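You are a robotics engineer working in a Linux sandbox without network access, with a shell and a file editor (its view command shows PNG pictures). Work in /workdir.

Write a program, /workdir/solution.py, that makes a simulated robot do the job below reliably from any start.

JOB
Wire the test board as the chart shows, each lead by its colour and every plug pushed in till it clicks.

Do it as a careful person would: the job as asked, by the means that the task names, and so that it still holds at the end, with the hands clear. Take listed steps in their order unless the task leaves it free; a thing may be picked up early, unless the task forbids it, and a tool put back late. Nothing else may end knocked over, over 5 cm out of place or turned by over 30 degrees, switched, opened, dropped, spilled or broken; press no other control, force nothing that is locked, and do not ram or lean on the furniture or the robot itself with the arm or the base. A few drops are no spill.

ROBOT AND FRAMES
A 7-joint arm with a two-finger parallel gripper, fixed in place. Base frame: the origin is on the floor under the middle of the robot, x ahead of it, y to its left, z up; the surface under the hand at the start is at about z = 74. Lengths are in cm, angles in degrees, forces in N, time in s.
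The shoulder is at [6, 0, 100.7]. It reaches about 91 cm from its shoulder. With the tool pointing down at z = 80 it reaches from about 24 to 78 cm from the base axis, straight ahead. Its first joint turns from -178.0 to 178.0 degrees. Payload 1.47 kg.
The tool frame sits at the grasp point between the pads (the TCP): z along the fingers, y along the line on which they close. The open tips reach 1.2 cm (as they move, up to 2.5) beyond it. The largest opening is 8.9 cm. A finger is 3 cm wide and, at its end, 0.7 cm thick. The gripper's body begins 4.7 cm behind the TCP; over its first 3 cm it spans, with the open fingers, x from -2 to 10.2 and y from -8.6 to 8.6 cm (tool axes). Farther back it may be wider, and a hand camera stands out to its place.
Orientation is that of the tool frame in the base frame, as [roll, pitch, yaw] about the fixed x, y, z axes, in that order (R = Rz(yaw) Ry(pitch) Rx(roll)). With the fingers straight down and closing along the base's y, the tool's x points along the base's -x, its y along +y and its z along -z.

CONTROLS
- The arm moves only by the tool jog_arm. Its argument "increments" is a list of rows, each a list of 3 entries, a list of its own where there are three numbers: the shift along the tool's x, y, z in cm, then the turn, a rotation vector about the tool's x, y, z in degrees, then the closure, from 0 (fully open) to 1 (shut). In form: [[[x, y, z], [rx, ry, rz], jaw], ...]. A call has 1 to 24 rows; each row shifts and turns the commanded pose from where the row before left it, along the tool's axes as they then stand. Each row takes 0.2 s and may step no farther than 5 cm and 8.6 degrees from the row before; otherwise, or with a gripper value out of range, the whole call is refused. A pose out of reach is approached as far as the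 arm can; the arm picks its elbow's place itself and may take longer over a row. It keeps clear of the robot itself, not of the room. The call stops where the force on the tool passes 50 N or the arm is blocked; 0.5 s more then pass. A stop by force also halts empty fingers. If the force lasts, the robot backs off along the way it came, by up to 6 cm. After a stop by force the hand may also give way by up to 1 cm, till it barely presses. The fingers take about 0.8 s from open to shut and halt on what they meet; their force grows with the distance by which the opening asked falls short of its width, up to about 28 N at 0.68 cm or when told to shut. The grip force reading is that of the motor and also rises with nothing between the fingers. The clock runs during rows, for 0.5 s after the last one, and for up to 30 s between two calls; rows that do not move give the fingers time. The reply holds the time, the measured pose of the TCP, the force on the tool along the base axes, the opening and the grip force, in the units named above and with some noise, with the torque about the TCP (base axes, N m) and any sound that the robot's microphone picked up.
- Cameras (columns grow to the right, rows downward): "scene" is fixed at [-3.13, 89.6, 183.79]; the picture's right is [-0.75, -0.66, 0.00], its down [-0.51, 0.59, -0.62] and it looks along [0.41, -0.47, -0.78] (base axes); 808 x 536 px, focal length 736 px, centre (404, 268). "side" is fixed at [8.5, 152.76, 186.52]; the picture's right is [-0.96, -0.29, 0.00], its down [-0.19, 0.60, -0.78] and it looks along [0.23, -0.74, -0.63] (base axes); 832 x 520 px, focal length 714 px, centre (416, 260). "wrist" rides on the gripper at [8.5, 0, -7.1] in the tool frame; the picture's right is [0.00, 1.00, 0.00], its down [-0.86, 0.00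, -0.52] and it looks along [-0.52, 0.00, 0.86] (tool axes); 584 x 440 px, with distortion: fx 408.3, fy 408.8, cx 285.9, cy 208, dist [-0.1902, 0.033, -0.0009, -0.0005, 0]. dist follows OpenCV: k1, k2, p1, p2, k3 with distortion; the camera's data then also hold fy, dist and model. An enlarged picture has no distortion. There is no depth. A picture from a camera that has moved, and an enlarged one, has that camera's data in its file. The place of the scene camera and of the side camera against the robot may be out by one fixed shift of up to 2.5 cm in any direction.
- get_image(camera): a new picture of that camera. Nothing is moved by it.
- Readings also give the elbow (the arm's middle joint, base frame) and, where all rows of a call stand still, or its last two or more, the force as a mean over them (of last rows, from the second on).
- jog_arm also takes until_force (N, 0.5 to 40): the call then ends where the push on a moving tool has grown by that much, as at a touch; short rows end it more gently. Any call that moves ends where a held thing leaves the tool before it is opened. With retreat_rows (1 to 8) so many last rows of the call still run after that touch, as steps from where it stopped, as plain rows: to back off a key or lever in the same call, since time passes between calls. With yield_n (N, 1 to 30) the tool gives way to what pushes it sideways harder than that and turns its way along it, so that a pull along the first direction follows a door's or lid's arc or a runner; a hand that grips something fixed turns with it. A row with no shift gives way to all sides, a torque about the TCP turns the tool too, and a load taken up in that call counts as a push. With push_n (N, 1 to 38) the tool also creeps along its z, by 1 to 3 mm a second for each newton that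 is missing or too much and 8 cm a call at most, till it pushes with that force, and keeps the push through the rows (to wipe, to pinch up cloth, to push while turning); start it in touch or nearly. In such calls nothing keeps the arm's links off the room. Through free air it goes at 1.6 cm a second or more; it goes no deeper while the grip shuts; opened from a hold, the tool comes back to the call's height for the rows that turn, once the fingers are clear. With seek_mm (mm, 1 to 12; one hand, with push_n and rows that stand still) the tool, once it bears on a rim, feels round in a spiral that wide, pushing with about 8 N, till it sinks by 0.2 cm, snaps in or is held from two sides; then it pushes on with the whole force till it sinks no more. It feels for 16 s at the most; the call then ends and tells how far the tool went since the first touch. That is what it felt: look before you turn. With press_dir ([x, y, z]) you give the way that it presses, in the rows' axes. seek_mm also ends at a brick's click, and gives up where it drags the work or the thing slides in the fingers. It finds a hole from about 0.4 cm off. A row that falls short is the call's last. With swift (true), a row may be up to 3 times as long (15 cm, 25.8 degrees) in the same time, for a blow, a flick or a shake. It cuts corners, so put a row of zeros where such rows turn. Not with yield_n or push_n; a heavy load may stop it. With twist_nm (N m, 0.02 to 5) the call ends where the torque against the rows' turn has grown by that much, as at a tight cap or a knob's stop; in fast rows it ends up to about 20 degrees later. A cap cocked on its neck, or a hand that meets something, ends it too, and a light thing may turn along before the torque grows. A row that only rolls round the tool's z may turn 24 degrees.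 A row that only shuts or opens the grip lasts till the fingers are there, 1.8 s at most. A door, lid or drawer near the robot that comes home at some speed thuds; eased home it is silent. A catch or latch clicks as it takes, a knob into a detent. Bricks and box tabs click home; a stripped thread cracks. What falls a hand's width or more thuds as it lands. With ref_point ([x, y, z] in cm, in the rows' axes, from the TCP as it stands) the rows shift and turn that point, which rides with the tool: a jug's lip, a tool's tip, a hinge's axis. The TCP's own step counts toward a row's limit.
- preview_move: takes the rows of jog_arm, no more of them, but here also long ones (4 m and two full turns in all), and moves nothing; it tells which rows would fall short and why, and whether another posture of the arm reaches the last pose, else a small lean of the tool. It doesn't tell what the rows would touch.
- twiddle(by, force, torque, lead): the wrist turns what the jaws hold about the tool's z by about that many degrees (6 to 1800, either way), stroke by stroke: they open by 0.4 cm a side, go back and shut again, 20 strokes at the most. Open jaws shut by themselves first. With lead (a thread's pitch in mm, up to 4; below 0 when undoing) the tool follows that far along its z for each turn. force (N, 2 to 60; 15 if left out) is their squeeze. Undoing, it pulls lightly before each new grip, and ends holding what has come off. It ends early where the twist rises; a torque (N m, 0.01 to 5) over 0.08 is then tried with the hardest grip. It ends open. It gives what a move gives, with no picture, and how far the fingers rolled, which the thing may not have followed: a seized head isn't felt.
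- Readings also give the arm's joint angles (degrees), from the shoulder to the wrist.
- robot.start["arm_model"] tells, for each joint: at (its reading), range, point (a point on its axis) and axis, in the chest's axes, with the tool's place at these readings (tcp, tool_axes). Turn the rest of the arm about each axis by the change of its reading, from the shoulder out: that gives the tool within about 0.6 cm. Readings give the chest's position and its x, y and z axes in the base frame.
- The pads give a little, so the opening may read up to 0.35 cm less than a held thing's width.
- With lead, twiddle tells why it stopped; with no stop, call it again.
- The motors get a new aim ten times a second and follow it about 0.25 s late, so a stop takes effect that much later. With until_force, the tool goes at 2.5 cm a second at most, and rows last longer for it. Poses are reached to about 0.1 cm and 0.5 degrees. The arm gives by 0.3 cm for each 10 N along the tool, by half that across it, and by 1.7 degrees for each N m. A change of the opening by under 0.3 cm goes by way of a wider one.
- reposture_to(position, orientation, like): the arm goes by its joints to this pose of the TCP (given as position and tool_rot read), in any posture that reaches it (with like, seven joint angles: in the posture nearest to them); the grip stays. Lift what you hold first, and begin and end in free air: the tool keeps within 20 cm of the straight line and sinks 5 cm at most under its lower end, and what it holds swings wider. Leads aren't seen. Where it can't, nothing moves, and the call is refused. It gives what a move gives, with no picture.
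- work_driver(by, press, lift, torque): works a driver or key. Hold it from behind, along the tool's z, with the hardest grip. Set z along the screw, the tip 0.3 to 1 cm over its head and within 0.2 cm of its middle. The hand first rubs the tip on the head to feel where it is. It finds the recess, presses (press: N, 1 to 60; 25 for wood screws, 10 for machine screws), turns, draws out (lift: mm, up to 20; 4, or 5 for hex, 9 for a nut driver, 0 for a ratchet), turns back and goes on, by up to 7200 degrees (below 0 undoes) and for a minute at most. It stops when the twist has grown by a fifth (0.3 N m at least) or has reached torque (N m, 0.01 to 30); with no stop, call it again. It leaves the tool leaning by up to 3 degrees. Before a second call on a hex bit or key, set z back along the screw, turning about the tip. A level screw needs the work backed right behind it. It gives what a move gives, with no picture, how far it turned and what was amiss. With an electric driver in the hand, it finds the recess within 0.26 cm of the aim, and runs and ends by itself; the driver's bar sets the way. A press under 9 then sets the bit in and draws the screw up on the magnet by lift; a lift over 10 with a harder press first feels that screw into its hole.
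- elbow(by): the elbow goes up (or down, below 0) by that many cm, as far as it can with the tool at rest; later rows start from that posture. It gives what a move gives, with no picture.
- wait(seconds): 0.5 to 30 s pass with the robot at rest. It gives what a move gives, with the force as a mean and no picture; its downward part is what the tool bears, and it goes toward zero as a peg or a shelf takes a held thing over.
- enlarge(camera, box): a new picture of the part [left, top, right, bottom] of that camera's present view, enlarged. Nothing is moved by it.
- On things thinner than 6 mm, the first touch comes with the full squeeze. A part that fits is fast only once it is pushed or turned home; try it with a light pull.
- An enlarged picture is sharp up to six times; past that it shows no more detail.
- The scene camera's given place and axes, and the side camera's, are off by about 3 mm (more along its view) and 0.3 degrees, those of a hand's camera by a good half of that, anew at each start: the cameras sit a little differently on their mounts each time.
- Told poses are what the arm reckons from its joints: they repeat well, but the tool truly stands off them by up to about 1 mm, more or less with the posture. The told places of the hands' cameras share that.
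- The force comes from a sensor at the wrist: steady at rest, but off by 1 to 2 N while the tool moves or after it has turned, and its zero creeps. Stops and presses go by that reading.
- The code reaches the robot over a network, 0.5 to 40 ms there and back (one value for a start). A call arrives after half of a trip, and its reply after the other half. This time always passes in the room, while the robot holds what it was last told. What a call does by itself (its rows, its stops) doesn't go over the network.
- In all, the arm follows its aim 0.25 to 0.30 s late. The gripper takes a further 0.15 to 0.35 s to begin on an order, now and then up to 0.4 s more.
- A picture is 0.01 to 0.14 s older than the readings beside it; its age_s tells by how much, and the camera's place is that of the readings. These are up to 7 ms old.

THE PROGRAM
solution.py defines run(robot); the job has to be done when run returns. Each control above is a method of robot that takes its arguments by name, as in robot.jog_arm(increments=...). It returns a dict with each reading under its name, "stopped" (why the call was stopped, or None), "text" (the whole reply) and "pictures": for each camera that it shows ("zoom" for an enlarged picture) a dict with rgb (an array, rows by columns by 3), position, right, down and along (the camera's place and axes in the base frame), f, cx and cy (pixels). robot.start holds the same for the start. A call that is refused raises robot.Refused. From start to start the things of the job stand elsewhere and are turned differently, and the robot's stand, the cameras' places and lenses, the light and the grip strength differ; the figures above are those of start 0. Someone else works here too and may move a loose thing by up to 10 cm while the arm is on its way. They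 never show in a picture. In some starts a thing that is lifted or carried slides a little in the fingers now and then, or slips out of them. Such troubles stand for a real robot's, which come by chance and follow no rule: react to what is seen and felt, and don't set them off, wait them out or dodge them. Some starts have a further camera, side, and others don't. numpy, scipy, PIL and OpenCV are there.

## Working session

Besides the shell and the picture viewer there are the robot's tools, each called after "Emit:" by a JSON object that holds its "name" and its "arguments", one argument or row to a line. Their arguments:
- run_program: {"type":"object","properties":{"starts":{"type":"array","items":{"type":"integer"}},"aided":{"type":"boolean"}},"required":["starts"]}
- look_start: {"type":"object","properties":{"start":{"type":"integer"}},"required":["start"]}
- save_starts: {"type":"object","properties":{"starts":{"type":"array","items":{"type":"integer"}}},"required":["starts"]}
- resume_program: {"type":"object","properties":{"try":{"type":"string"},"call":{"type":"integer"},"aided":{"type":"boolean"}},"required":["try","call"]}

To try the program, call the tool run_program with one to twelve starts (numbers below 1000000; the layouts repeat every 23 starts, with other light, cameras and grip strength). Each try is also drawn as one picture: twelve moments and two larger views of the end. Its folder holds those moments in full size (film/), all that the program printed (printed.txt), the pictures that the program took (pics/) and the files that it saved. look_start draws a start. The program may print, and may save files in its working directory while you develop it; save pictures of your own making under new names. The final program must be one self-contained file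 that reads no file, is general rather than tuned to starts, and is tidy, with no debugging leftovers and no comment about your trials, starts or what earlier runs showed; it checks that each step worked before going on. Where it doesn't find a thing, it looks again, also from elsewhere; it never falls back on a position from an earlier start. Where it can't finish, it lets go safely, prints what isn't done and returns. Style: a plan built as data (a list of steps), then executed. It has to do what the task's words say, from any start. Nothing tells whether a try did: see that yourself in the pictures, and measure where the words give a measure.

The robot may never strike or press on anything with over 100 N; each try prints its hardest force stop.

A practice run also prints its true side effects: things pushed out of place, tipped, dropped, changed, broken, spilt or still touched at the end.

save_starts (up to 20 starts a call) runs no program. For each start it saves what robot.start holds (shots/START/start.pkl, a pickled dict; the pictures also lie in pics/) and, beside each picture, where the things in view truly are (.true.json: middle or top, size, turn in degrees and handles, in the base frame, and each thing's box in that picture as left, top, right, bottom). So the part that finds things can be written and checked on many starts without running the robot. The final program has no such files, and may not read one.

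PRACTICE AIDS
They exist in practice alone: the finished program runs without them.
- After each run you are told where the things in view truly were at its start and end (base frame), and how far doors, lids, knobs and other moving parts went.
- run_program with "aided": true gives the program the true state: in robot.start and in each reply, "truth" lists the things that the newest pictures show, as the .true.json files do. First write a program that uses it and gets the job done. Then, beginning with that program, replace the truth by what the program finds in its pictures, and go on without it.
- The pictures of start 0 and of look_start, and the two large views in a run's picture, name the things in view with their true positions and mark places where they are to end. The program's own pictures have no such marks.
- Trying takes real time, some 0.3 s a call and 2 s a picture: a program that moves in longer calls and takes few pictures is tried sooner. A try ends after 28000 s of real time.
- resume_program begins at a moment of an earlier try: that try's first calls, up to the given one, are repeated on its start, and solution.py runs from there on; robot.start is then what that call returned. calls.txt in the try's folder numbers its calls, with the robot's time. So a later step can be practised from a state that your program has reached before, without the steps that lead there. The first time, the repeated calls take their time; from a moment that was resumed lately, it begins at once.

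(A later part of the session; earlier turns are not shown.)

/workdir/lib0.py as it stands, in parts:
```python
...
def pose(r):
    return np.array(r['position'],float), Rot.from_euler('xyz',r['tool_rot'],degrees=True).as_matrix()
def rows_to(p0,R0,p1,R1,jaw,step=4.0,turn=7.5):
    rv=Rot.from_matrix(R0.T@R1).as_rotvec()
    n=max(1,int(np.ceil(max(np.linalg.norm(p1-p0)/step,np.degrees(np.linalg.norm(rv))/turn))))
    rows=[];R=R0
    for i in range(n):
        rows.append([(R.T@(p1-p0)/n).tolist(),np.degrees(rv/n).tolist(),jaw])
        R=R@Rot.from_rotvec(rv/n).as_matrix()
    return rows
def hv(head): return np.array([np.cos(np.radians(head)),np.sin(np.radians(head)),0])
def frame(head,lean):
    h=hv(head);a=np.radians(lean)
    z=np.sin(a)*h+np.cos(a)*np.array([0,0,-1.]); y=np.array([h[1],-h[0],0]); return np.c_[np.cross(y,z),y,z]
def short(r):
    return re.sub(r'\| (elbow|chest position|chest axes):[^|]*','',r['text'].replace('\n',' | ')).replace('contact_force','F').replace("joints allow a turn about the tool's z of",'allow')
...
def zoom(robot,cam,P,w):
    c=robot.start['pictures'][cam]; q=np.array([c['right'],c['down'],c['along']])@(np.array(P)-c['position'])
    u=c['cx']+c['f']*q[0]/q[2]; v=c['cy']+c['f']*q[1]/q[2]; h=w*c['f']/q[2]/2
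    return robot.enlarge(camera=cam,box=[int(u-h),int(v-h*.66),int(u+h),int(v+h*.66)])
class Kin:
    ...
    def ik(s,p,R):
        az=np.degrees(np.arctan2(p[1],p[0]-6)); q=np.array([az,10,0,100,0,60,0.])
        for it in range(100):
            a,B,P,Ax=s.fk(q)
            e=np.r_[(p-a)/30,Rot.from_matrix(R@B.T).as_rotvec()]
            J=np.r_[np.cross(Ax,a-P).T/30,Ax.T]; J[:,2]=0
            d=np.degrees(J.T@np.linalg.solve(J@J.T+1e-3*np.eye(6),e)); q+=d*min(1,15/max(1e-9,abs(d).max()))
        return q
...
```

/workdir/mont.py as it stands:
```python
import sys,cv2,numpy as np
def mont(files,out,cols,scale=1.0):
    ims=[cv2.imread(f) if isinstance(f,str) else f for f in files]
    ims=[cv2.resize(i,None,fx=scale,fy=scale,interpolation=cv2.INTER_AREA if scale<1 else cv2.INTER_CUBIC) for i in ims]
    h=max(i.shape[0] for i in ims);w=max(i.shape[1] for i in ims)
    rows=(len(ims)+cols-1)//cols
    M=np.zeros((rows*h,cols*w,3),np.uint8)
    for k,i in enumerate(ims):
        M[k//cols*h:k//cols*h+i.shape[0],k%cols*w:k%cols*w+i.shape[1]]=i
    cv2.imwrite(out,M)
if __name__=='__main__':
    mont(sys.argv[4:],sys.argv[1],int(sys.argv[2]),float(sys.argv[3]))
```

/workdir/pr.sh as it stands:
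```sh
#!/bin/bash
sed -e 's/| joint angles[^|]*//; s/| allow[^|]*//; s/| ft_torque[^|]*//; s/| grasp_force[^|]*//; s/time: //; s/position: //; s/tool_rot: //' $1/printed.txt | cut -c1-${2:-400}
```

Emit:
{"name": "run_program", "arguments": {
  "starts": [0]
}}

```text
start 0: the program ran to its end; ended at 28 s after 34 calls; force stops 0; side effects: none; picture: runs/008_start0/film.png
truly, at the start (base frame, cm): yellow lead middle [42.3, 19.7, 74.3]; yellow plug middle [40.7, 40.1, 74.7], turned -91.0 degrees; yellow plug middle [43.9, -0.7, 74.7], turned -74.0 degrees; white lead middle [43.6, 42.5, 74.3]; white plug middle [41.8, 62.9, 74.7], turned -79.0 degrees; white plug middle [45.4, 22.1, 74.7], turned -94.0 degrees; red lead middle [47.6, 24.6, 74.3]; red plug middle [42.0, 44.0, 74.7], turned -81.0 degrees; red plug middle [49.2, 4.3, 74.7], turned -117.0 degrees; green lead middle [49.3, 31.9, 74.3]; green plug middle [47.4, 52.3, 74.7], turned -33.0 degrees; green plug middle [51.3, 11.5, 74.7], turned -112.0 degrees; blue lead middle [56.5, 29.0, 74.3]; blue plug middle [55.7, 49.5, 74.7], turned -104.0 degrees; blue plug middle [57.2, 8.6, 74.7], turned -79.0 degrees; test board middle [65.7, 32.0, 81.5], turned -90.0 degrees
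truly, at the end (base frame, cm): yellow lead middle [42.3, 19.7, 74.3]; yellow plug middle [40.7, 40.1, 74.7], turned -91.0 degrees; yellow plug middle [43.9, -0.7, 74.7], turned -74.0 degrees; white lead middle [43.6, 42.5, 74.3]; white plug middle [41.8, 62.9, 74.7], turned -79.0 degrees; white plug middle [45.4, 22.1, 74.7], turned -94.0 degrees; red lead middle [47.6, 24.6, 74.3]; red plug middle [42.0, 44.0, 74.7], turned -81.0 degrees; red plug middle [49.2, 4.3, 74.7], turned -107.0 degrees; green lead middle [50.1, 36.3, 75.3]; green plug middle [60.2, 49.6, 77.9], turned -5.0 degrees; green plug middle [50.6, 16.7, 74.7], turned -130.0 degrees; blue lead middle [56.5, 29.0, 74.3]; blue plug middle [55.7, 49.5, 74.7], turned -104.0 degrees; blue plug middle [57.2, 8.6, 74.7], turned -79.0 degrees; test board middle [65.7, 32.0, 81.5], turned -90.0 degrees
, 80.06] | tool_rot: [179.9, -30.0, 0.4] | F: [0.1, -1.2, -1.9] | ft_torque: [0.16, -0.15, 0.05] | opening: 1.41 | grasp_force: 28.2 | joint angles: [83.4, 60.9, -48.3, 83.0, 28.4, 32.7, 38.3] | allow: [150.0, -260.0] 
ST time: 20.9 | position: [57.49, 49.49, 80.05] | tool_rot: [179.9, -30.0, 0.4] | F: [0.0, -1.1, -1.8] | mean force: [0.05, -1.21, -1.75] | ft_torque: [0.15, -0.15, 0.04] | opening: 1.41 | grasp_force: 27.8 | joint angles: [83.3, 60.9, -48.3, 83.1, 28.4, 32.6, 38.2] | allow: [150.0, -260.0] 
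GO [57.93 49.5  80.05] 1 time: 21.7 | position: [57.86, 49.56, 80.09] | tool_rot: [179.9, -30.0, 0.0] | F: [-1.9, -0.9, -1.0] | ft_torque: [0.13, -0.16, 0.05] | opening: 1.41 | grasp_force: 27.8 | joint angles: [82.7, 61.5, -48.3, 81.8, 28.3, 33.4, 38.8] | allow: [150.0, -250.0] 
GO [58.13 49.5  80.05] 1 time: 22.5 | position: [57.9, 49.57, 80.1] | tool_rot: [179.9, -29.8, -0.1] | F: [-8.0, -3.2, 1.1] | ft_torque: [0.1, -0.07, -0.02] | opening: 1.41 | grasp_force: 28.5 | joint angles: [82.4, 61.5, -48.2, 81.4, 28.3, 33.7, 38.8] | allow: [150.0, -250.0] 
GO [58.33 49.5  80.05] 1 time: 23.2 | position: [57.92, 49.62, 80.09] | tool_rot: [-179.8, -29.7, -0.2] | F: [-14.9, -5.2, 4.3] | ft_torque: [0.07, -0.01, -0.08] | opening: 1.41 | grasp_force: 28.3 | joint angles: [82.2, 61.4, -48.0, 81.3, 28.4, 33.6, 38.7] | allow: [150.0, -250.0] 
GO [58.53 49.5  80.05] 1 time: 24.0 | position: [57.96, 49.63, 80.09] | tool_rot: [179.9, -29.4, 0.4] | F: [-25.3, -7.9, 7.2] | ft_torque: [0.01, 0.12, -0.2] | opening: 1.41 | grasp_force: 27.9 | joint angles: [81.8, 61.4, -47.7, 80.9, 28.2, 33.9, 38.1] | allow: [150.0, -250.0] 
GO [58.63 49.5  80.05] 1 time: 24.8 | position: [58.84, 49.59, 80.0] | tool_rot: [180.0, -30.0, 0.1] | F: [-20.7, -5.6, 4.1] | ft_torque: [0.08, 0.22, -0.07] | opening: 1.41 | grasp_force: 27.9 | joint angles: [80.7, 62.3, -47.6, 79.5, 28.1, 33.8, 38.4] | allow: [150.0, -250.0] | heard: snap
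ST time: 26.4 | position: [58.84, 49.59, 79.92] | tool_rot: [-179.9, -29.8, 0.1] | F: [0.1, -1.2, -1.8] | mean force: [-0.38, -1.24, -1.52] | ft_torque: [0.16, -0.14, 0.06] | opening: 2.8 | grasp_force: 0.1 | joint angles: [80.7, 62.2, -47.4, 79.6, 28.1, 33.7, 38.4] | allow: [150.0, -260.0] 
GO [57.83 49.5  90.05] 3 time: 27.6 | position: [58.63, 49.04, 89.9] | tool_rot: [180.0, -30.9, -0.1] | F: [0.1, -1.5, -2.3] | ft_torque: [0.19, -0.17, 0.08] | opening: 2.8 | grasp_force: 0.0 | joint angles: [84.0, 52.9, -52.6, 80.6, 23.1, 41.2, 38.3] | allow: [150.0, -250.0]
```

```bash
cd /workdir; R=runs/008_start0; ./pr.sh $R 260 | head -12; ls $R/pics/*.png | tr '\n' ' '; python3 mont.py v/a.png 3 1 $(ls $R/pics/*.png | tail -n +4 | while read f; do python3 -c "
import cv2;print('$f' if cv2.imread('$f').shape[1]<700 else '')"; done);  python3 mont.py v/b.png 2 1 $(ls $R/pics/*.png | tail -n +4 | while read f; do python3 -c "
import cv2;print('$f' if cv2.imread('$f').shape[1]>700 else '')"; done | tail -4)
```

```text
RP [ 37.9   4.6   0.  113.1  33.1  49.7 -75.6] 2.3 | [45.01, 39.99, 99.96] | [-179.9, -30.1, 94.4] | F: [1.9, -0.8, -1.7] | opening: 8.88 
plug in tool [9.73720558e-02 3.66811746e-15 2.67942286e+00]
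GO [47.51 50.78 82.97] 6 4.2 | [47.51, 50.79, 82.99] | [-179.8, -29.8, 94.5] | F: [1.4, -0.6, -1.8] | opening: 2.8 
GO [47.51 50.78 77.97] 2 5.3 | [47.56, 50.76, 78.04] | [179.7, -30.2, 94.7] | F: [1.9, -0.6, -1.7] | opening: 2.8 
ST 6.5 | [47.53, 50.75, 78.02] | [179.7, -30.2, 94.7] | F: [1.7, -1.0, -1.7] | mean force: [1.7, -0.7, -1.67] | opening: 2.8 
GO [47.51 50.78 76.47] 8 8.7 | [47.54, 50.79, 76.93] | [179.9, -30.1, 94.6] | F: [0.1, -0.3, 0.5] | opening: 2.8 | stopped in row 8: the force on the tool changed by as much as was asked; the commanded pose now lies on the row's line, as far along as the tool 
GO [47.51 50.78 76.97] 1 9.5 | [47.54, 50.79, 76.93] | [179.9, -30.1, 94.6] | F: [-0.1, -0.3, 0.5] | opening: 2.8 
ST 10.9 | [47.56, 50.78, 76.95] | [-179.7, -29.9, 94.3] | F: [0.6, -0.2, 0.6] | mean force: [0.24, -0.15, 0.48] | opening: 1.41 
ST 11.8 | [47.55, 50.79, 76.95] | [-179.7, -29.9, 94.4] | F: [0.3, -0.3, 0.7] | mean force: [0.35, -0.11, 0.64] | opening: 1.41 
GO [47.51 50.78 84.97] 3 13.1 | [47.45, 50.76, 84.97] | [179.8, -29.6, 94.6] | F: [0.2, 0.1, 0.3] | opening: 1.41 
GO [53.83 49.5  85.05] 13 16.3 | [53.78, 49.56, 85.06] | [-179.7, -30.2, -0.4] | F: [-0.4, -1.0, -1.8] | opening: 1.41 
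GO [53.83 49.5  80.05] 2 17.2 | [53.87, 49.42, 80.11] | [-179.9, -29.9, -0.2] | F: [0.1, -1.3, -1.7] | opening: 1.41 
runs/008_start0/pics/000_scene.png runs/008_start0/pics/000_side.png runs/008_start0/pics/000_wrist.png runs/008_start0/pics/003_wrist.png runs/008_start0/pics/007_wrist.png runs/008_start0/pics/010_zoom.png runs/008_start0/pics/014_wrist.png runs/008_start0/pics/015_zoom.png runs/008_start0/pics/017_zoom.png runs/008_start0/pics/018_zoom.png runs/008_start0/pics/022_wrist.png runs/008_start0/pics/023_zoom.png runs/008_start0/pics/026_wrist.png runs/008_start0/pics/027_zoom.png runs/008_start0/pics/033_zoom.png runs/008_start0/pics/034_zoom.png runs/008_start0/pics/039_zoom.png 
```

View /workdir/v/a.png

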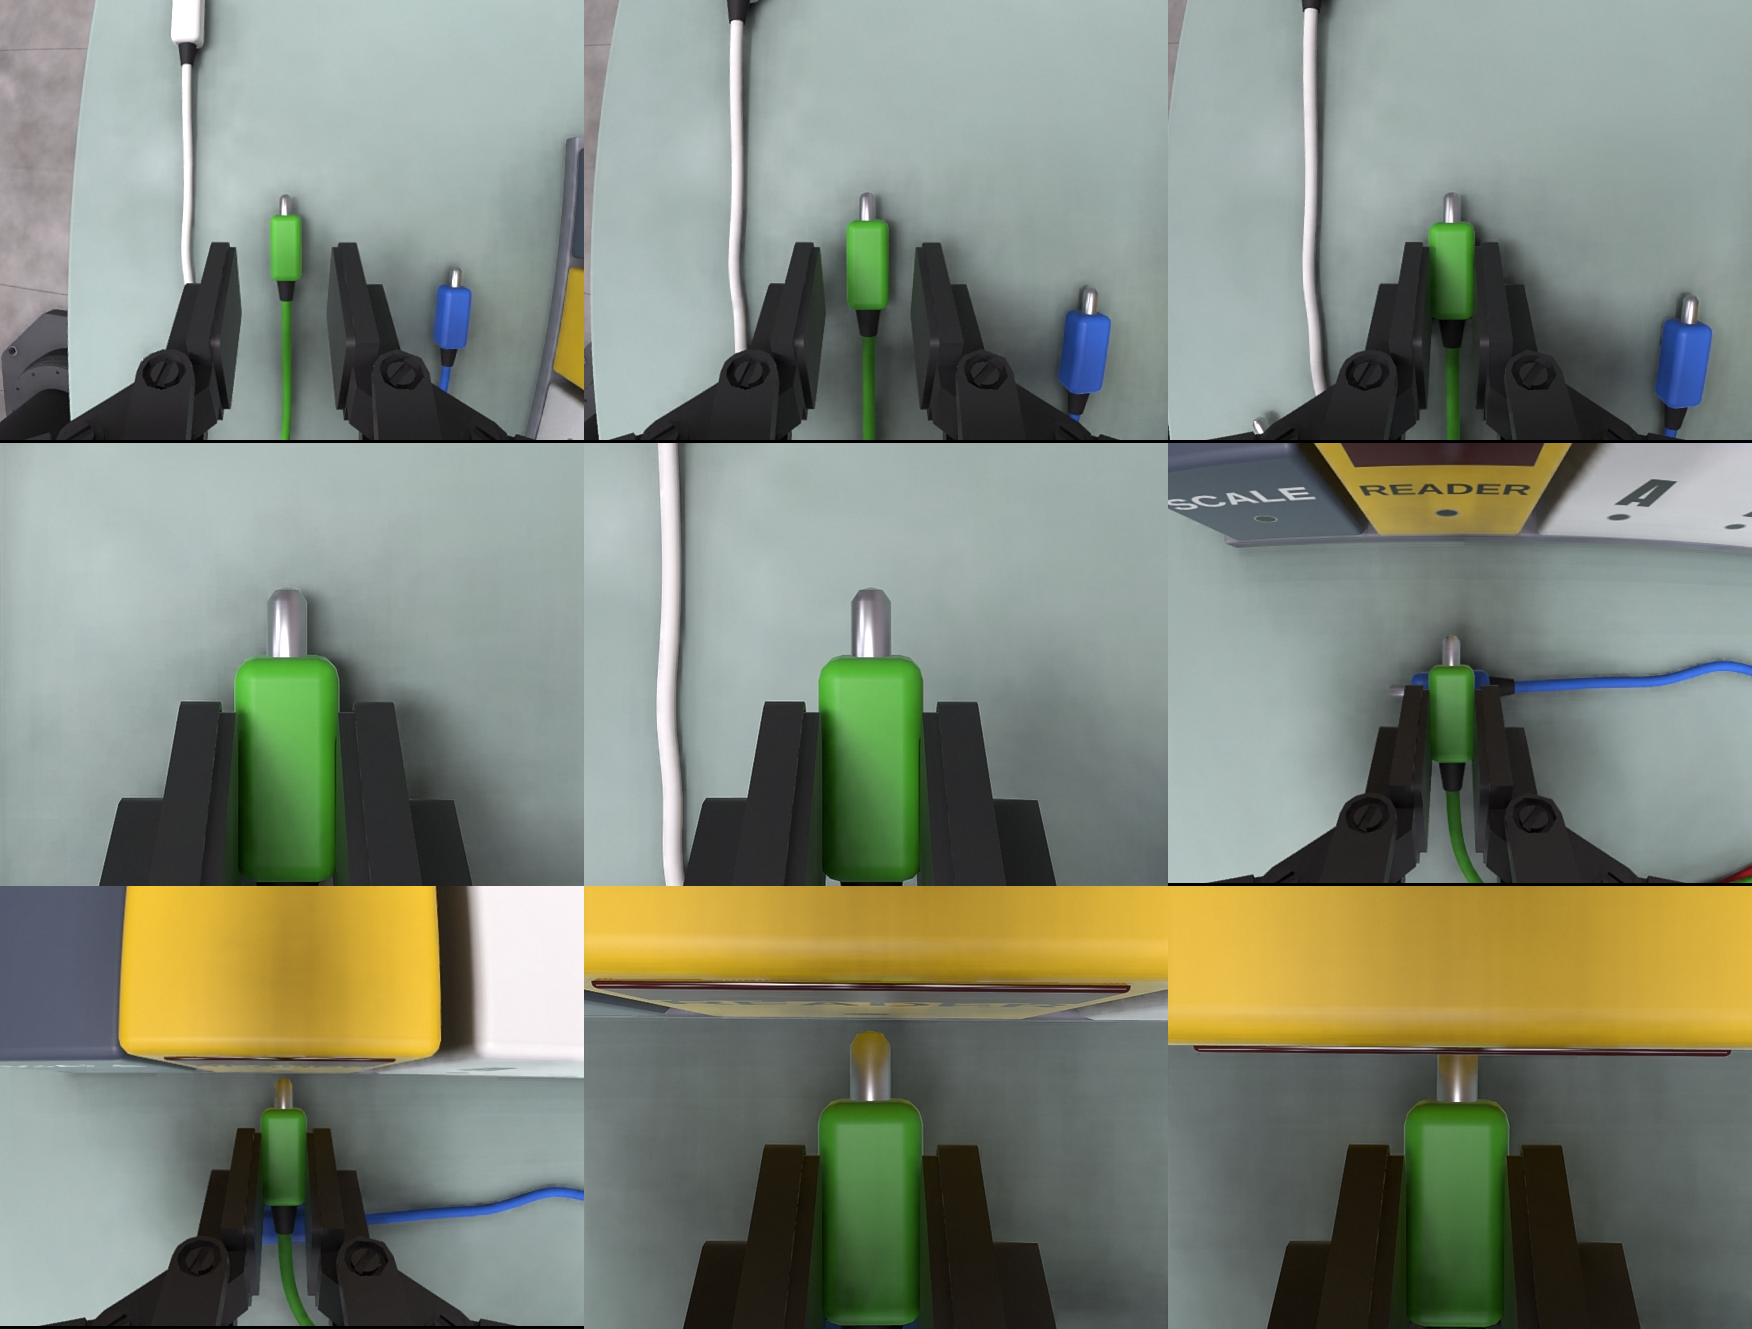

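View /workdir/v/b.png

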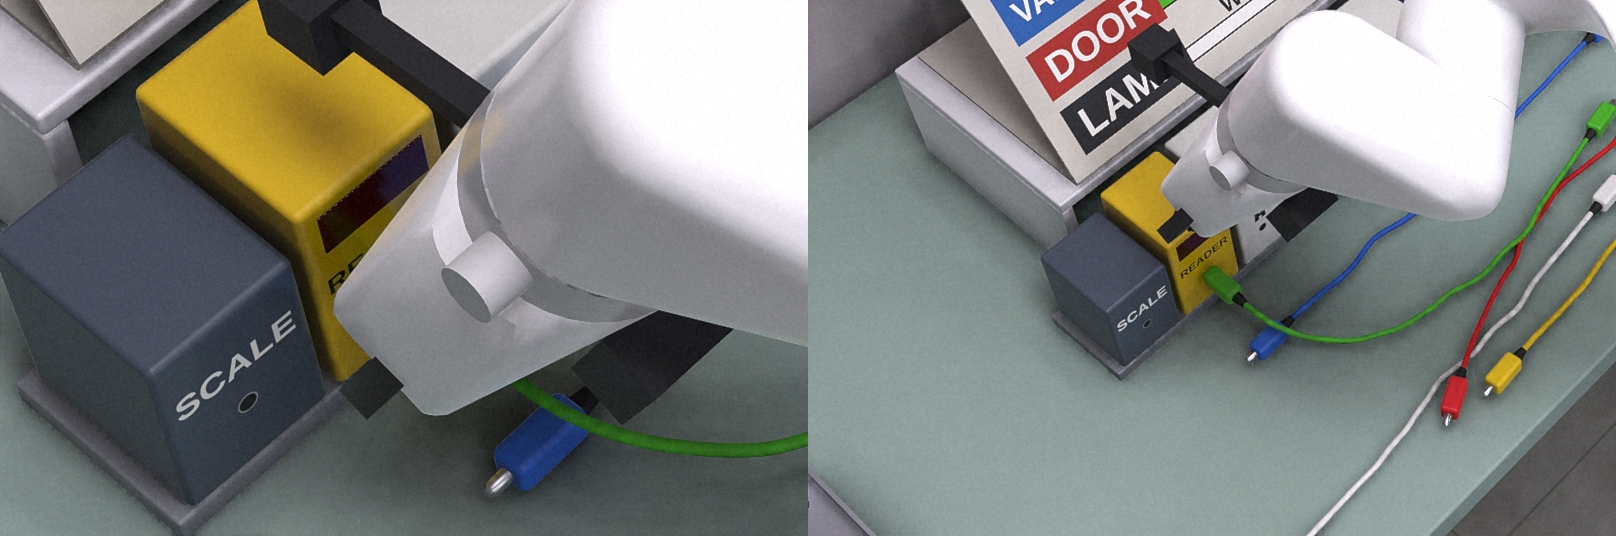

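```bash
cd /workdir; cat >> lib0.py <<'E'
class A:
    def __init__(s,robot): s.r=robot; s.last=robot.start; s.jaw=0; s.sync()
    def sync(s): s.p,s.R=pose(s.last)
    def go(s,p,R=None,jaw=None,step=4.0,**k):
        if jaw is not None: s.jaw=jaw
        if R is None: R=s.R
        p=np.array(p,float); rows=rows_to(s.p,s.R,p,R,s.jaw,step)
        for i in range(0,len(rows),24):
            s.last=s.r.jog_arm(increments=rows[i:i+24],**k)
            print('GO',np.round(p,2),len(rows),short(s.last))
        if s.last['stopped']:
            d=(p-s.p)/np.linalg.norm(p-s.p); s.p=s.p+d*((pose(s.last)[0]-s.p)@d)
        else: s.p,s.R=p,R
        return s.last
    def still(s,n,jaw=None,**k):
        if jaw is not None: s.jaw=jaw
        s.last=s.r.jog_arm(increments=[[[0,0,0],[0,0,0],s.jaw]]*n,**k); print('ST',short(s.last)); return s.last
def repos(a,k,p,R):
    q=k.ik(np.array(p,float),R)
    a.last=a.r.reposture_to(position=list(map(float,p)),orientation=Rot.from_matrix(R).as_euler('xyz',degrees=True).tolist(),like=q.tolist()); print('RP',q.round(1),short(a.last)); a.p,a.R=np.array(p,float),R
E
cat lib0.py > solution.py; cat >> solution.py <<'E'
def run(robot):
    a=A(robot); k=Kin(robot.start); L=30; H=94.5
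    repos(a,k,[45,40,100],frame(H,L))
    R=frame(H,L); C=np.array([47.4,52.2,74.7])
    corner=C+hv(H)*(1.5-.4-3*np.cos(np.radians(L)))+[0,0,-.6]
    p=corner-R@[-1.5,0,2.45]; g=R.T@(C-p)
    a.go(p+[0,0,6],R,.68)
    a.go(p,R)
    a.still(1,1)
    a.go(p+[0,0,8],R)
    R=frame(0,L); S=np.array([61.75,43.95,77.8])
    at=lambda d,up=0,y=0: S+hv(0)*(-1.5-d)+[0,y,up]-R@g
    a.go(at(5,5),R); a.go(at(1.5),R); a.still(3)
    for d in np.arange(1.1,-1,-.15):
        r=a.go(at(d),R)
        if 'heard' in r['text'] or r['contact_force'][0]<-35: break
    print(r.keys())
    for d in np.arange(d+.2,2,.2):
        r=a.go(at(d),R)
        if 'heard' in r['text']: break
    a.go(at(1.5),R);robot.enlarge(camera='wrist',box=[196,130,376,320])
    for up,y in [(0,.2),(.2,0),(-.3,-.2)]:
        print('---',up,y)
        a.go(at(1.3,up,y),R); a.go(at(1.3,up,y),R); a.sync(); a.go(at(1.3,up,y),R)
        a.go(at(0,up,y),R,step=.2,until_force=4)
        r=a.still(3,push_n=30,seek_mm=5,press_dir=(R.T@hv(0)).tolist())
        a.still(3)
        a.sync(); a.go(a.p-2.5*hv(0),step=.3); a.sync()
        robot.enlarge(camera='wrist',box=[196,130,376,320])
E
```

```text
(no output)
```

Emit:
{"name": "run_program", "arguments": {
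  "starts": [0]
}}

```text
start 0: the program ran to its end; ended at 62 s after 51 calls; force stops 0; side effects: tb green lead a is still touched; picture: runs/009_start0/film.png
truly, at the start (base frame, cm): yellow lead middle [42.3, 19.7, 74.3]; yellow plug middle [40.7, 40.1, 74.7], turned -91.0 degrees; yellow plug middle [43.9, -0.7, 74.7], turned -74.0 degrees; white lead middle [43.6, 42.5, 74.3]; white plug middle [41.8, 62.9, 74.7], turned -79.0 degrees; white plug middle [45.4, 22.1, 74.7], turned -94.0 degrees; red lead middle [47.6, 24.6, 74.3]; red plug middle [42.0, 44.0, 74.7], turned -81.0 degrees; red plug middle [49.2, 4.3, 74.7], turned -117.0 degrees; green lead middle [49.3, 31.9, 74.3]; green plug middle [47.4, 52.3, 74.7], turned -33.0 degrees; green plug middle [51.3, 11.5, 74.7], turned -112.0 degrees; blue lead middle [56.5, 29.0, 74.3]; blue plug middle [55.7, 49.5, 74.7], turned -104.0 degrees; blue plug middle [57.2, 8.6, 74.7], turned -79.0 degrees; test board middle [65.7, 32.0, 81.5], turned -90.0 degrees
truly, at the end (base frame, cm): yellow lead middle [42.3, 19.7, 74.3]; yellow plug middle [40.7, 40.1, 74.7], turned -91.0 degrees; yellow plug middle [43.9, -0.7, 74.7], turned -74.0 degrees; white lead middle [43.6, 42.5, 74.3]; white plug middle [41.8, 62.9, 74.7], turned -79.0 degrees; white plug middle [45.4, 22.1, 74.7], turned -96.0 degrees; red lead middle [47.5, 24.6, 74.3]; red plug middle [42.0, 44.1, 74.7], turned -76.0 degrees; red plug middle [49.2, 4.3, 74.7], turned -87.0 degrees; green lead middle [49.4, 31.6, 75.2]; green plug middle [57.8, 44.0, 78.1], turned -173.0 degrees; green plug middle [51.3, 12.1, 74.7], turned -175.0 degrees; blue lead middle [56.5, 29.0, 74.3]; blue plug middle [55.7,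 49.5, 74.7], turned -104.0 degrees; blue plug middle [57.2, 8.6, 74.7], turned -79.0 degrees; test board middle [65.7, 32.0, 81.5], turned -90.0 degrees
41 | grasp_force: 27.9 | joint angles: [83.9, 53.6, -47.7, 93.4, 27.2, 32.3, 33.8] | allow: [160.0, -250.0] | heard: pop
--- -0.3 -0.2
GO [57.53 43.75 79.77] 1 time: 49.9 | position: [57.51, 43.74, 79.77] | tool_rot: [179.9, -29.9, 0.2] | F: [0.0, 0.2, -0.1] | ft_torque: [-0.01, -0.01, -0.01] | opening: 1.41 | grasp_force: 27.8 | joint angles: [84.1, 54.1, -47.1, 96.5, 28.5, 24.5, 33.0] | allow: [160.0, -260.0] 
GO [57.53 43.75 79.77] 1 time: 50.7 | position: [57.54, 43.69, 79.75] | tool_rot: [179.9, -29.9, 0.2] | F: [-0.2, -0.1, 0.0] | mean force: [-0.08, 0.03, -0.09] | ft_torque: [0.02, -0.02, 0.02] | opening: 1.41 | grasp_force: 28.4 | joint angles: [84.0, 54.1, -47.1, 96.5, 28.5, 24.6, 33.0] | allow: [160.0, -260.0] 
GO [57.53 43.75 79.77] 1 time: 51.5 | position: [57.47, 43.78, 79.75] | tool_rot: [179.9, -29.9, 0.3] | F: [0.2, 0.1, -0.2] | ft_torque: [0.0, 0.01, 0.0] | opening: 1.41 | grasp_force: 27.6 | joint angles: [84.1, 54.1, -47.1, 96.5, 28.5, 24.6, 33.1] | allow: [160.0, -260.0] 
GO [58.83 43.75 79.77] 7 time: 53.0 | position: [57.88, 43.88, 79.8] | tool_rot: [179.9, -29.9, -0.3] | F: [-1.0, 0.1, 0.0] | ft_torque: [0.0, -0.02, 0.0] | opening: 1.41 | grasp_force: 28.0 | joint angles: [83.5, 54.7, -47.1, 95.3, 28.3, 25.3, 33.6] | allow: [160.0, -260.0] | stopped in row 5: the force on the tool changed by as much as was asked; the commanded pose now lies on the row's line, as far along as the tool got
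ST time: 58.9 | position: [59.01, 44.03, 80.31] | tool_rot: [-180.0, -25.3, -0.4] | F: [-1.4, 0.3, 0.2] | mean force: [-10.41, -0.67, 3.06] | ft_torque: [0.02, -0.01, 0.04] | opening: 1.41 | grasp_force: 27.6 | joint angles: [78.2, 54.0, -44.4, 89.5, 27.6, 32.1, 31.9] | allow: [160.0, -250.0] | the tool went since the first touch: [1.07, 0.1, 0.5] | heard: snap | stopped in row 3: it sank and bears again, or is held from two sides; the commanded pose is now the measured one
ST time: 60.1 | position: [59.01, 44.03, 80.31] | tool_rot: [179.9, -25.3, -0.4] | F: [-0.7, 0.1, -0.1] | mean force: [-1.06, 0.09, -0.21] | ft_torque: [0.01, -0.02, 0.02] | opening: 1.41 | grasp_force: 27.2 | joint angles: [78.2, 54.0, -44.4, 89.5, 27.6, 32.2, 31.9] | allow: [160.0, -250.0] 
GO [56.51 44.03 80.31] 9 time: 62.4 | position: [56.57, 44.0, 80.34] | tool_rot: [179.9, -25.3, -0.4] | F: [-0.2, -0.2, -0.3] | ft_torque: [0.04, -0.06, 0.02] | opening: 1.41 | grasp_force: 27.5 | joint angles: [82.2, 51.6, -45.4, 94.7, 27.1, 30.4, 33.3] | allow: [160.0, -250.0] | heard: pop
```

```bash
cd /workdir; R=runs/009_start0; ./pr.sh $R 300 | tail -n +7 | head -42 | sed 's/| opening: 1.41//'; python3 mont.py v/a.png 4 0.7 $R/pics/*zoom.png
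```

```text
GO [57.33 43.95 80.07] 2 11.7 | [57.32, 44.05, 79.98] | [180.0, -30.2, 0.0] | F: [1.4, -1.6, -3.3]  
ST 12.9 | [57.33, 43.9, 80.0] | [179.9, -30.2, 0.0] | F: [1.5, -1.6, -3.3] | mean force: [1.53, -1.85, -3.47]  
GO [57.73 43.95 80.07] 1 13.7 | [57.74, 43.99, 79.98] | [179.9, -30.2, 0.0] | F: [1.9, -1.7, -3.3]  
GO [57.88 43.95 80.07] 1 14.6 | [57.84, 43.97, 80.06] | [-180.0, -30.2, 0.0] | F: [-0.1, -1.4, -2.5]  
GO [58.03 43.95 80.07] 1 15.3 | [57.87, 43.96, 80.08] | [179.9, -30.1, 0.0] | F: [-1.5, -2.2, -2.1]  
GO [58.18 43.95 80.07] 1 16.1 | [57.91, 43.96, 80.06] | [179.8, -30.0, 0.0] | F: [-4.5, -2.9, -1.4]  
GO [58.33 43.95 80.07] 1 16.9 | [57.93, 43.97, 80.08] | [179.8, -29.9, 0.0] | F: [-7.7, -3.7, -0.3]  
GO [58.48 43.95 80.07] 1 17.6 | [57.95, 43.99, 80.09] | [179.7, -29.7, 0.0] | F: [-10.8, -4.9, 0.8]  
GO [58.63 43.95 80.07] 1 18.4 | [57.97, 44.02, 80.12] | [179.9, -29.5, -0.1] | F: [-14.8, -6.3, 3.1]  
GO [58.78 43.95 80.07] 1 19.2 | [57.99, 44.04, 80.14] | [179.8, -29.4, -0.1] | F: [-17.8, -7.2, 3.8]  
GO [58.93 43.95 80.07] 1 20.0 | [58.0, 44.04, 80.15] | [179.8, -29.3, -0.1] | F: [-18.7, -7.0, 4.4]  
GO [59.08 43.95 80.07] 1 20.7 | [58.69, 44.0, 80.22] | [-179.9, -29.9, -0.1] | F: [-7.2, -3.3, 0.5]  | heard: snap
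dict_keys(['stopped', 'text', 'time', 'position', 'tool_rot', 'contact_force', 'ft_torque', 'opening', 'grasp_force', 'joint angles', 'elbow', "joints allow a turn about the tool's z of", 'chest position', 'chest axes', 'heard', 'pictures'])
GO [58.88 43.95 80.07] 1 21.5 | [58.69, 43.99, 80.22] | [-179.9, -30.0, -0.1] | F: [-3.8, -2.2, -0.9]  
GO [58.68 43.95 80.07] 1 22.3 | [58.69, 43.99, 80.21] | [-179.8, -30.1, -0.2] | F: [-0.1, -1.8, -2.2]  
GO [58.48 43.95 80.07] 1 23.1 | [58.67, 43.98, 80.19] | [-179.7, -30.4, -0.1] | F: [5.9, 0.7, -3.5]  
GO [58.28 43.95 80.07] 1 23.8 | [58.67, 43.97, 80.18] | [-179.6, -30.5, -0.1] | F: [8.8, 2.0, -4.2]  
GO [58.08 43.95 80.07] 1 24.6 | [58.48, 43.95, 80.16] | [-179.6, -30.7, -0.1] | F: [10.8, 2.8, -4.8]  
GO [57.88 43.95 80.07] 1 25.4 | [58.07, 43.97, 80.16] | [-179.7, -30.5, -0.1] | F: [5.1, -0.5, -2.6]  
GO [57.68 43.95 80.07] 1 26.1 | [57.67, 43.9, 79.91] | [180.0, -30.0, -0.1] | F: [2.0, -1.7, -3.5]  | heard: pop
GO [57.33 43.95 80.07] 1 27.0 | [57.37, 43.9, 80.12] | [-179.9, -30.1, -0.2] | F: [1.9, -2.0, -3.3]  
--- 0 0.2
GO [57.53 44.15 80.07] 1 27.8 | [57.56, 44.16, 80.09] | [-179.9, -30.1, -0.1] | F: [1.7, -2.1, -3.6]  
GO [57.53 44.15 80.07] 1 28.6 | [57.57, 44.15, 80.12] | [-179.9, -30.1, -0.1] | F: [1.9, -1.9, -3.4] | mean force: [1.84, -1.94, -3.47]  
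GO [57.53 44.15 80.07] 1 29.4 | [57.54, 44.14, 79.97] | [-179.9, -30.1, -0.1] | F: [1.8, -1.6, -3.5]  
GO [58.83 44.15 80.07] 7 30.8 | [57.84, 44.12, 80.01] | [-179.9, -30.1, -0.2] | F: [-1.1, -0.5, 0.3]  | stopped in row 5: the force on the tool changed by as much as was asked; the commanded pose now lies on the row's line, as far along as the tool got
ST 34.5 | [58.92, 44.09, 80.33] | [177.1, -25.5, 0.7] | F: [-2.3, -0.5, -0.2] | mean force: [-12.09, -3.03, 2.85]  | the tool went since the first touch: [1.05, -0.05, 0.34] | heard: snap | stopped in row 3: it sank and bears again, or is held from two sides; the commanded pose is now
ST 35.6 | [58.92, 44.1, 80.33] | [177.1, -25.5, 0.7] | F: [-1.4, -0.1, -0.3] | mean force: [-1.69, -0.24, -0.3]  
GO [56.42 44.1  80.33] 9 38.0 | [56.52, 44.19, 80.34] | [177.1, -25.5, 0.7] | F: [0.0, 0.1, -0.1]  | heard: pop
--- 0.2 0
GO [57.53 43.95 80.27] 1 38.8 | [57.45, 43.91, 80.19] | [179.9, -30.1, -0.2] | F: [-0.2, 0.1, -0.4]  
GO [57.53 43.95 80.27] 1 39.6 | [57.48, 43.89, 80.19] | [179.9, -30.2, -0.2] | F: [0.0, 0.1, 0.0] | mean force: [-0.07, 0.01, -0.08]  
GO [57.53 43.95 80.27] 1 40.3 | [57.55, 43.99, 80.31] | [-179.6, -29.8, 0.1] | F: [0.0, 0.1, -0.2]  
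GO [58.83 43.95 80.27] 7 41.9 | [57.91, 43.96, 80.16] | [-179.8, -29.5, 0.2] | F: [0.0, 0.4, -1.6]  | stopped in row 5: the force on the tool changed by as much as was asked; the commanded pose now lies on the row's line, as far along as the tool got
ST 45.6 | [58.96, 44.11, 80.32] | [177.7, -25.8, 0.5] | F: [-2.2, -0.6, -0.8] | mean force: [-11.34, -2.36, 0.74]  | the tool went since the first touch: [0.77, 0.11, 0.13] | heard: snap | stopped in row 3: it sank and bears again, or is held from two sides; the commanded pose is now 
ST 46.8 | [58.96, 44.11, 80.32] | [177.7, -25.8, 0.5] | F: [-1.0, -0.6, -0.5] | mean force: [-1.57, -0.52, -0.71]  
GO [56.46 44.11 80.32] 9 49.1 | [56.51, 44.11, 80.27] | [177.7, -25.9, 0.5] | F: [-0.2, 0.0, -0.3]  | heard: pop
--- -0.3 -0.2
GO [57.53 43.75 79.77] 1 49.9 | [57.51, 43.74, 79.77] | [179.9, -29.9, 0.2] | F: [0.0, 0.2, -0.1]  
GO [57.53 43.75 79.77] 1 50.7 | [57.54, 43.69, 79.75] | [179.9, -29.9, 0.2] | F: [-0.2, -0.1, 0.0] | mean force: [-0.08, 0.03, -0.09]  
GO [57.53 43.75 79.77] 1 51.5 | [57.47, 43.78, 79.75] | [179.9, -29.9, 0.3] | F: [0.2, 0.1, -0.2]  
GO [58.83 43.75 79.77] 7 53.0 | [57.88, 43.88, 79.8] | [179.9, -29.9, -0.3] | F: [-1.0, 0.1, 0.0]  | stopped in row 5: the force on the tool changed by as much as was asked; the commanded pose now lies on the row's line, as far along as the tool got
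```

View /workdir/v/a.png

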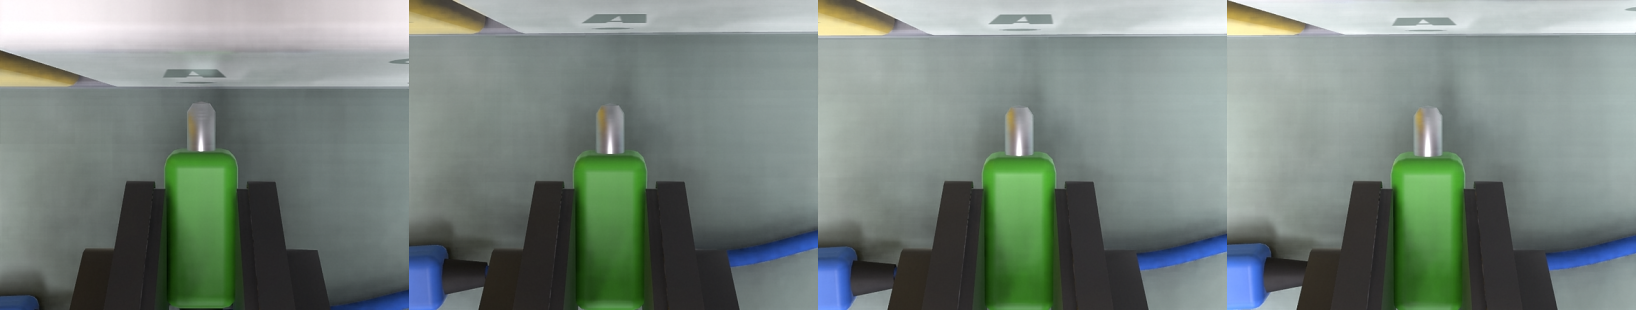

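```bash
cd /workdir; cat lib0.py > solution.py; cat >> solution.py <<'E'
def run(robot):
    a=A(robot); k=Kin(robot.start)
    repos(a,k,[40,32,105],frame(0,31))
    for y in [12,32,52]:
        a.go([38,y,92],frame(0,65)); robot.get_image(camera='wrist'); robot.enlarge(camera='wrist',box=[146,20,426,231])
    for y in [52,12]:
        a.go([56,y,105],frame(0,31)); robot.get_image(camera='wrist')
    a.go([42,32,108],frame(0,85)); robot.get_image(camera='wrist')
    # rolled grasp of the blue plug beside the board, rolled insertion
    L=20; H=90
    repos(a,k,[48,42,100],frame(H,L))
    R=Rot.from_rotvec(hv(H)*np.radians(-22)).as_matrix()@frame(H,L); C=np.array([55.65,49.4,74.7]); print(R[:,2])
    g=np.array([0.1,0,2.3]); p=C-R@g
    low=min((p+R@[x,y,2.45])[2] for x in(-1.5,1.5) for y in (-1.85,1.85)); p[2]+=74.05-low; g=R.T@(C-p); print(g)
    p+=R[:,1]*g[1]
    a.go(p+[0,0,8]-R[:,2]*0,R,.74); a.go(p-R[:,2]*2.5,R); robot.get_image(camera='wrist')
    a.go(p-[0,0,.2],R,step=.25,until_force=3)
    a.still(1,1); robot.enlarge(camera='wrist',box=[196,130,376,320]);zoom(robot,'scene',C,16)
    a.go(p+[-2,0,7],R); robot.enlarge(camera='wrist',box=[196,130,376,320])
    R=Rot.from_rotvec(hv(0)*np.radians(20)).as_matrix()@frame(0,L); S=np.array([61.75,49.55,77.9]); g=np.array([0.1,0,2.4])
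    at=lambda d,up=0,y=0: S+hv(0)*(-1.5-d)+[0,y,up]-R@g
    a.go(at(5,5),R); a.go(at(1.5),R); robot.enlarge(camera='wrist',box=[196,130,376,320])
    a.go(at(0),R,step=.2,until_force=4)
    a.still(3,push_n=30,seek_mm=5,press_dir=(R.T@hv(0)).tolist()); a.sync()
    a.still(1,.72); a.go(a.p-R[:,2]*3);a.go(a.p+[-5,0,15]); robot.get_image(camera='wrist'); zoom(robot,'side',S,50)
E
```

```text
(no output)
```

Emit:
{"name": "run_program", "arguments": {
  "starts": [0]
}}

```text
start 0: the program ran to its end; ended at 54 s after 36 calls; force stops 0; side effects: none; picture: runs/010_start0/film.png
truly, at the start (base frame, cm): yellow lead middle [42.3, 19.7, 74.3]; yellow plug middle [40.7, 40.1, 74.7], turned -91.0 degrees; yellow plug middle [43.9, -0.7, 74.7], turned -74.0 degrees; white lead middle [43.6, 42.5, 74.3]; white plug middle [41.8, 62.9, 74.7], turned -79.0 degrees; white plug middle [45.4, 22.1, 74.7], turned -94.0 degrees; red lead middle [47.6, 24.6, 74.3]; red plug middle [42.0, 44.0, 74.7], turned -81.0 degrees; red plug middle [49.2, 4.3, 74.7], turned -117.0 degrees; green lead middle [49.3, 31.9, 74.3]; green plug middle [47.4, 52.3, 74.7], turned -33.0 degrees; green plug middle [51.3, 11.5, 74.7], turned -112.0 degrees; blue lead middle [56.5, 29.0, 74.3]; blue plug middle [55.7, 49.5, 74.7], turned -104.0 degrees; blue plug middle [57.2, 8.6, 74.7], turned -79.0 degrees; test board middle [65.7, 32.0, 81.5], turned -90.0 degrees
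truly, at the end (base frame, cm): yellow lead middle [42.3, 19.7, 74.3]; yellow plug middle [40.7, 40.1, 74.7], turned -91.0 degrees; yellow plug middle [43.9, -0.7, 74.7], turned -74.0 degrees; white lead middle [43.6, 42.5, 74.3]; white plug middle [41.8, 62.9, 74.7], turned -79.0 degrees; white plug middle [45.4, 22.1, 74.7], turned -94.0 degrees; red lead middle [47.6, 24.6, 74.3]; red plug middle [42.0, 44.0, 74.7], turned -81.0 degrees; red plug middle [49.2, 4.3, 74.7], turned -117.0 degrees; green lead middle [49.3, 31.9, 74.3]; green plug middle [47.4, 52.3, 74.7], turned 77.0 degrees; green plug middle [51.3, 11.5, 74.7], turned -138.0 degrees; blue lead middle [50.9, 36.6, 74.6]; blue plug middle [59.1, 53.1, 74.7], turned 50.0 degrees; blue plug middle [54.6, 17.6, 74.7], turned -33.0 degrees; test board middle [65.7, 32.0, 81.5], turned -90.0 degrees
-18.5, 97.8] | F: [0.3, -0.2, -0.3] | ft_torque: [0.03, 0.03, 0.03] | opening: 1.52 | grasp_force: 28.1 | joint angles: [52.3, 32.5, -6.1, 106.4, 7.0, 12.0, -52.4] | allow: [270.0, -170.0] 
GO [54.34 48.79 84.99] 13 time: 35.2 | position: [54.36, 48.77, 85.06] | tool_rot: [-158.9, -18.9, -7.1] | F: [1.4, -0.6, -0.5] | ft_torque: [0.06, 0.16, 0.07] | opening: 1.52 | grasp_force: 27.5 | joint angles: [68.8, 37.4, -25.5, 99.4, 32.6, 20.5, 27.2] | allow: [170.0, -260.0] 
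GO [57.84 48.79 79.99] 2 time: 36.3 | position: [57.8, 48.77, 79.94] | tool_rot: [-159.0, -18.9, -7.0] | F: [0.7, -0.3, -0.9] | ft_torque: [0.04, 0.05, 0.03] | opening: 1.52 | grasp_force: 28.0 | joint angles: [61.3, 46.3, -19.9, 91.9, 35.4, 18.4, 22.9] | allow: [170.0, -260.0] 
GO [59.34 48.79 79.99] 8 time: 38.0 | position: [58.18, 48.77, 79.98] | tool_rot: [-159.0, -18.8, -7.0] | F: [-0.6, 0.1, -0.1] | ft_torque: [-0.02, 0.07, 0.03] | opening: 1.52 | grasp_force: 28.6 | joint angles: [60.8, 46.7, -19.8, 91.0, 35.2, 18.9, 22.9] | allow: [170.0, -260.0] | stopped in row 5: the force on the tool changed by as much as was asked; the commanded pose now lies on the row's line, as far along as the tool got
ST time: 50.5 | position: [59.6, 49.25, 80.48] | tool_rot: [-160.4, -15.6, -5.6] | F: [-3.1, -1.7, 1.0] | mean force: [-8.16, -0.76, 1.39] | ft_torque: [0.02, 0.02, 0.02] | opening: 1.41 | grasp_force: 27.9 | joint angles: [57.7, 49.1, -19.4, 83.7, 32.7, 27.0, 24.4] | allow: [160.0, -250.0] | the tool went since the first touch: [1.4, 0.38, 0.5] | stopped in row 3: it sank and bears again, or is held from two sides; the commanded pose is now the measured one
ST time: 51.6 | position: [59.59, 49.29, 80.35] | tool_rot: [-160.4, -15.6, -5.6] | F: [-1.2, -0.8, 0.3] | mean force: [-1.97, -1.02, 0.35] | ft_torque: [0.01, 0.0, 0.01] | opening: 2.48 | grasp_force: 0.0 | joint angles: [57.7, 49.3, -19.3, 83.5, 32.7, 27.0, 24.3] | allow: [160.0, -250.0] 
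GO [58.57 48.29 83.13] 1 time: 52.6 | position: [58.62, 48.39, 83.01] | tool_rot: [-160.4, -15.6, -5.6] | F: [-0.2, -0.1, -0.1] | ft_torque: [0.02, -0.02, -0.01] | opening: 2.53 | grasp_force: 0.1 | joint angles: [59.1, 44.1, -20.5, 88.1, 31.8, 27.6, 24.6] | allow: [160.0, -250.0] 
GO [53.57 48.29 98.13] 4 time: 54.1 | position: [53.61, 48.32, 98.06] | tool_rot: [-160.4, -15.6, -5.6] | F: [-0.1, 0.0, 0.5] | ft_torque: [0.0, -0.01, 0.0] | opening: 2.48 | grasp_force: 0.1 | joint angles: [68.9, 26.0, -28.5, 92.4, 19.9, 40.6, 36.0] | allow: [160.0, -230.0]
```

```bash
cd /workdir; R=runs/010_start0; ./pr.sh $R 250 | tail -n +9 | head -8; P=($R/pics/*.png); echo ${P[@]##*/}; python3 mont.py v/a.png 3 0.75 ${P[@]:3:9}; python3 mont.py v/b.png 3 0.7 ${P[@]:12}
```

```text
[ 0.35201505  0.34202014 -0.87126783]
[-0.11598654 -0.25514352  2.89341813]
GO [54.62 48.52 85.26] 5 25.8 | [54.57, 48.59, 85.25] | [156.8, -18.5, 97.8] | F: [1.4, -1.2, -2.2] | opening: 2.32 
GO [53.74 47.66 79.44] 2 26.8 | [53.79, 47.65, 79.42] | [156.7, -18.6, 97.8] | F: [1.3, -1.3, -2.2] | opening: 2.32 
GO [54.62 48.52 77.06] 11 29.7 | [54.53, 48.41, 77.33] | [156.8, -18.6, 97.8] | F: [0.0, 0.2, 0.5] | opening: 2.32 | stopped in row 11: the force on the tool changed by as much as was asked; the commanded pose now lies on the row's line, as far along
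ST 30.9 | [54.58, 48.38, 77.45] | [156.7, -18.6, 97.7] | F: [1.0, -1.3, 2.6] | mean force: [0.3, -0.43, 1.29] | opening: 1.52 
GO [52.62 48.52 84.26] 2 32.0 | [52.57, 48.49, 84.22] | [156.8, -18.5, 97.8] | F: [0.3, -0.2, -0.3] | opening: 1.52 
GO [54.34 48.79 84.99] 13 35.2 | [54.36, 48.77, 85.06] | [-158.9, -18.9, -7.1] | F: [1.4, -0.6, -0.5] | opening: 1.52 
000_scene.png 000_side.png 000_wrist.png 004_wrist.png 005_zoom.png 007_wrist.png 008_zoom.png 011_wrist.png 012_zoom.png 014_wrist.png 017_wrist.png 019_wrist.png 024_wrist.png 028_zoom.png 029_zoom.png 031_zoom.png 035_zoom.png 042_wrist.png 043_zoom.png
```

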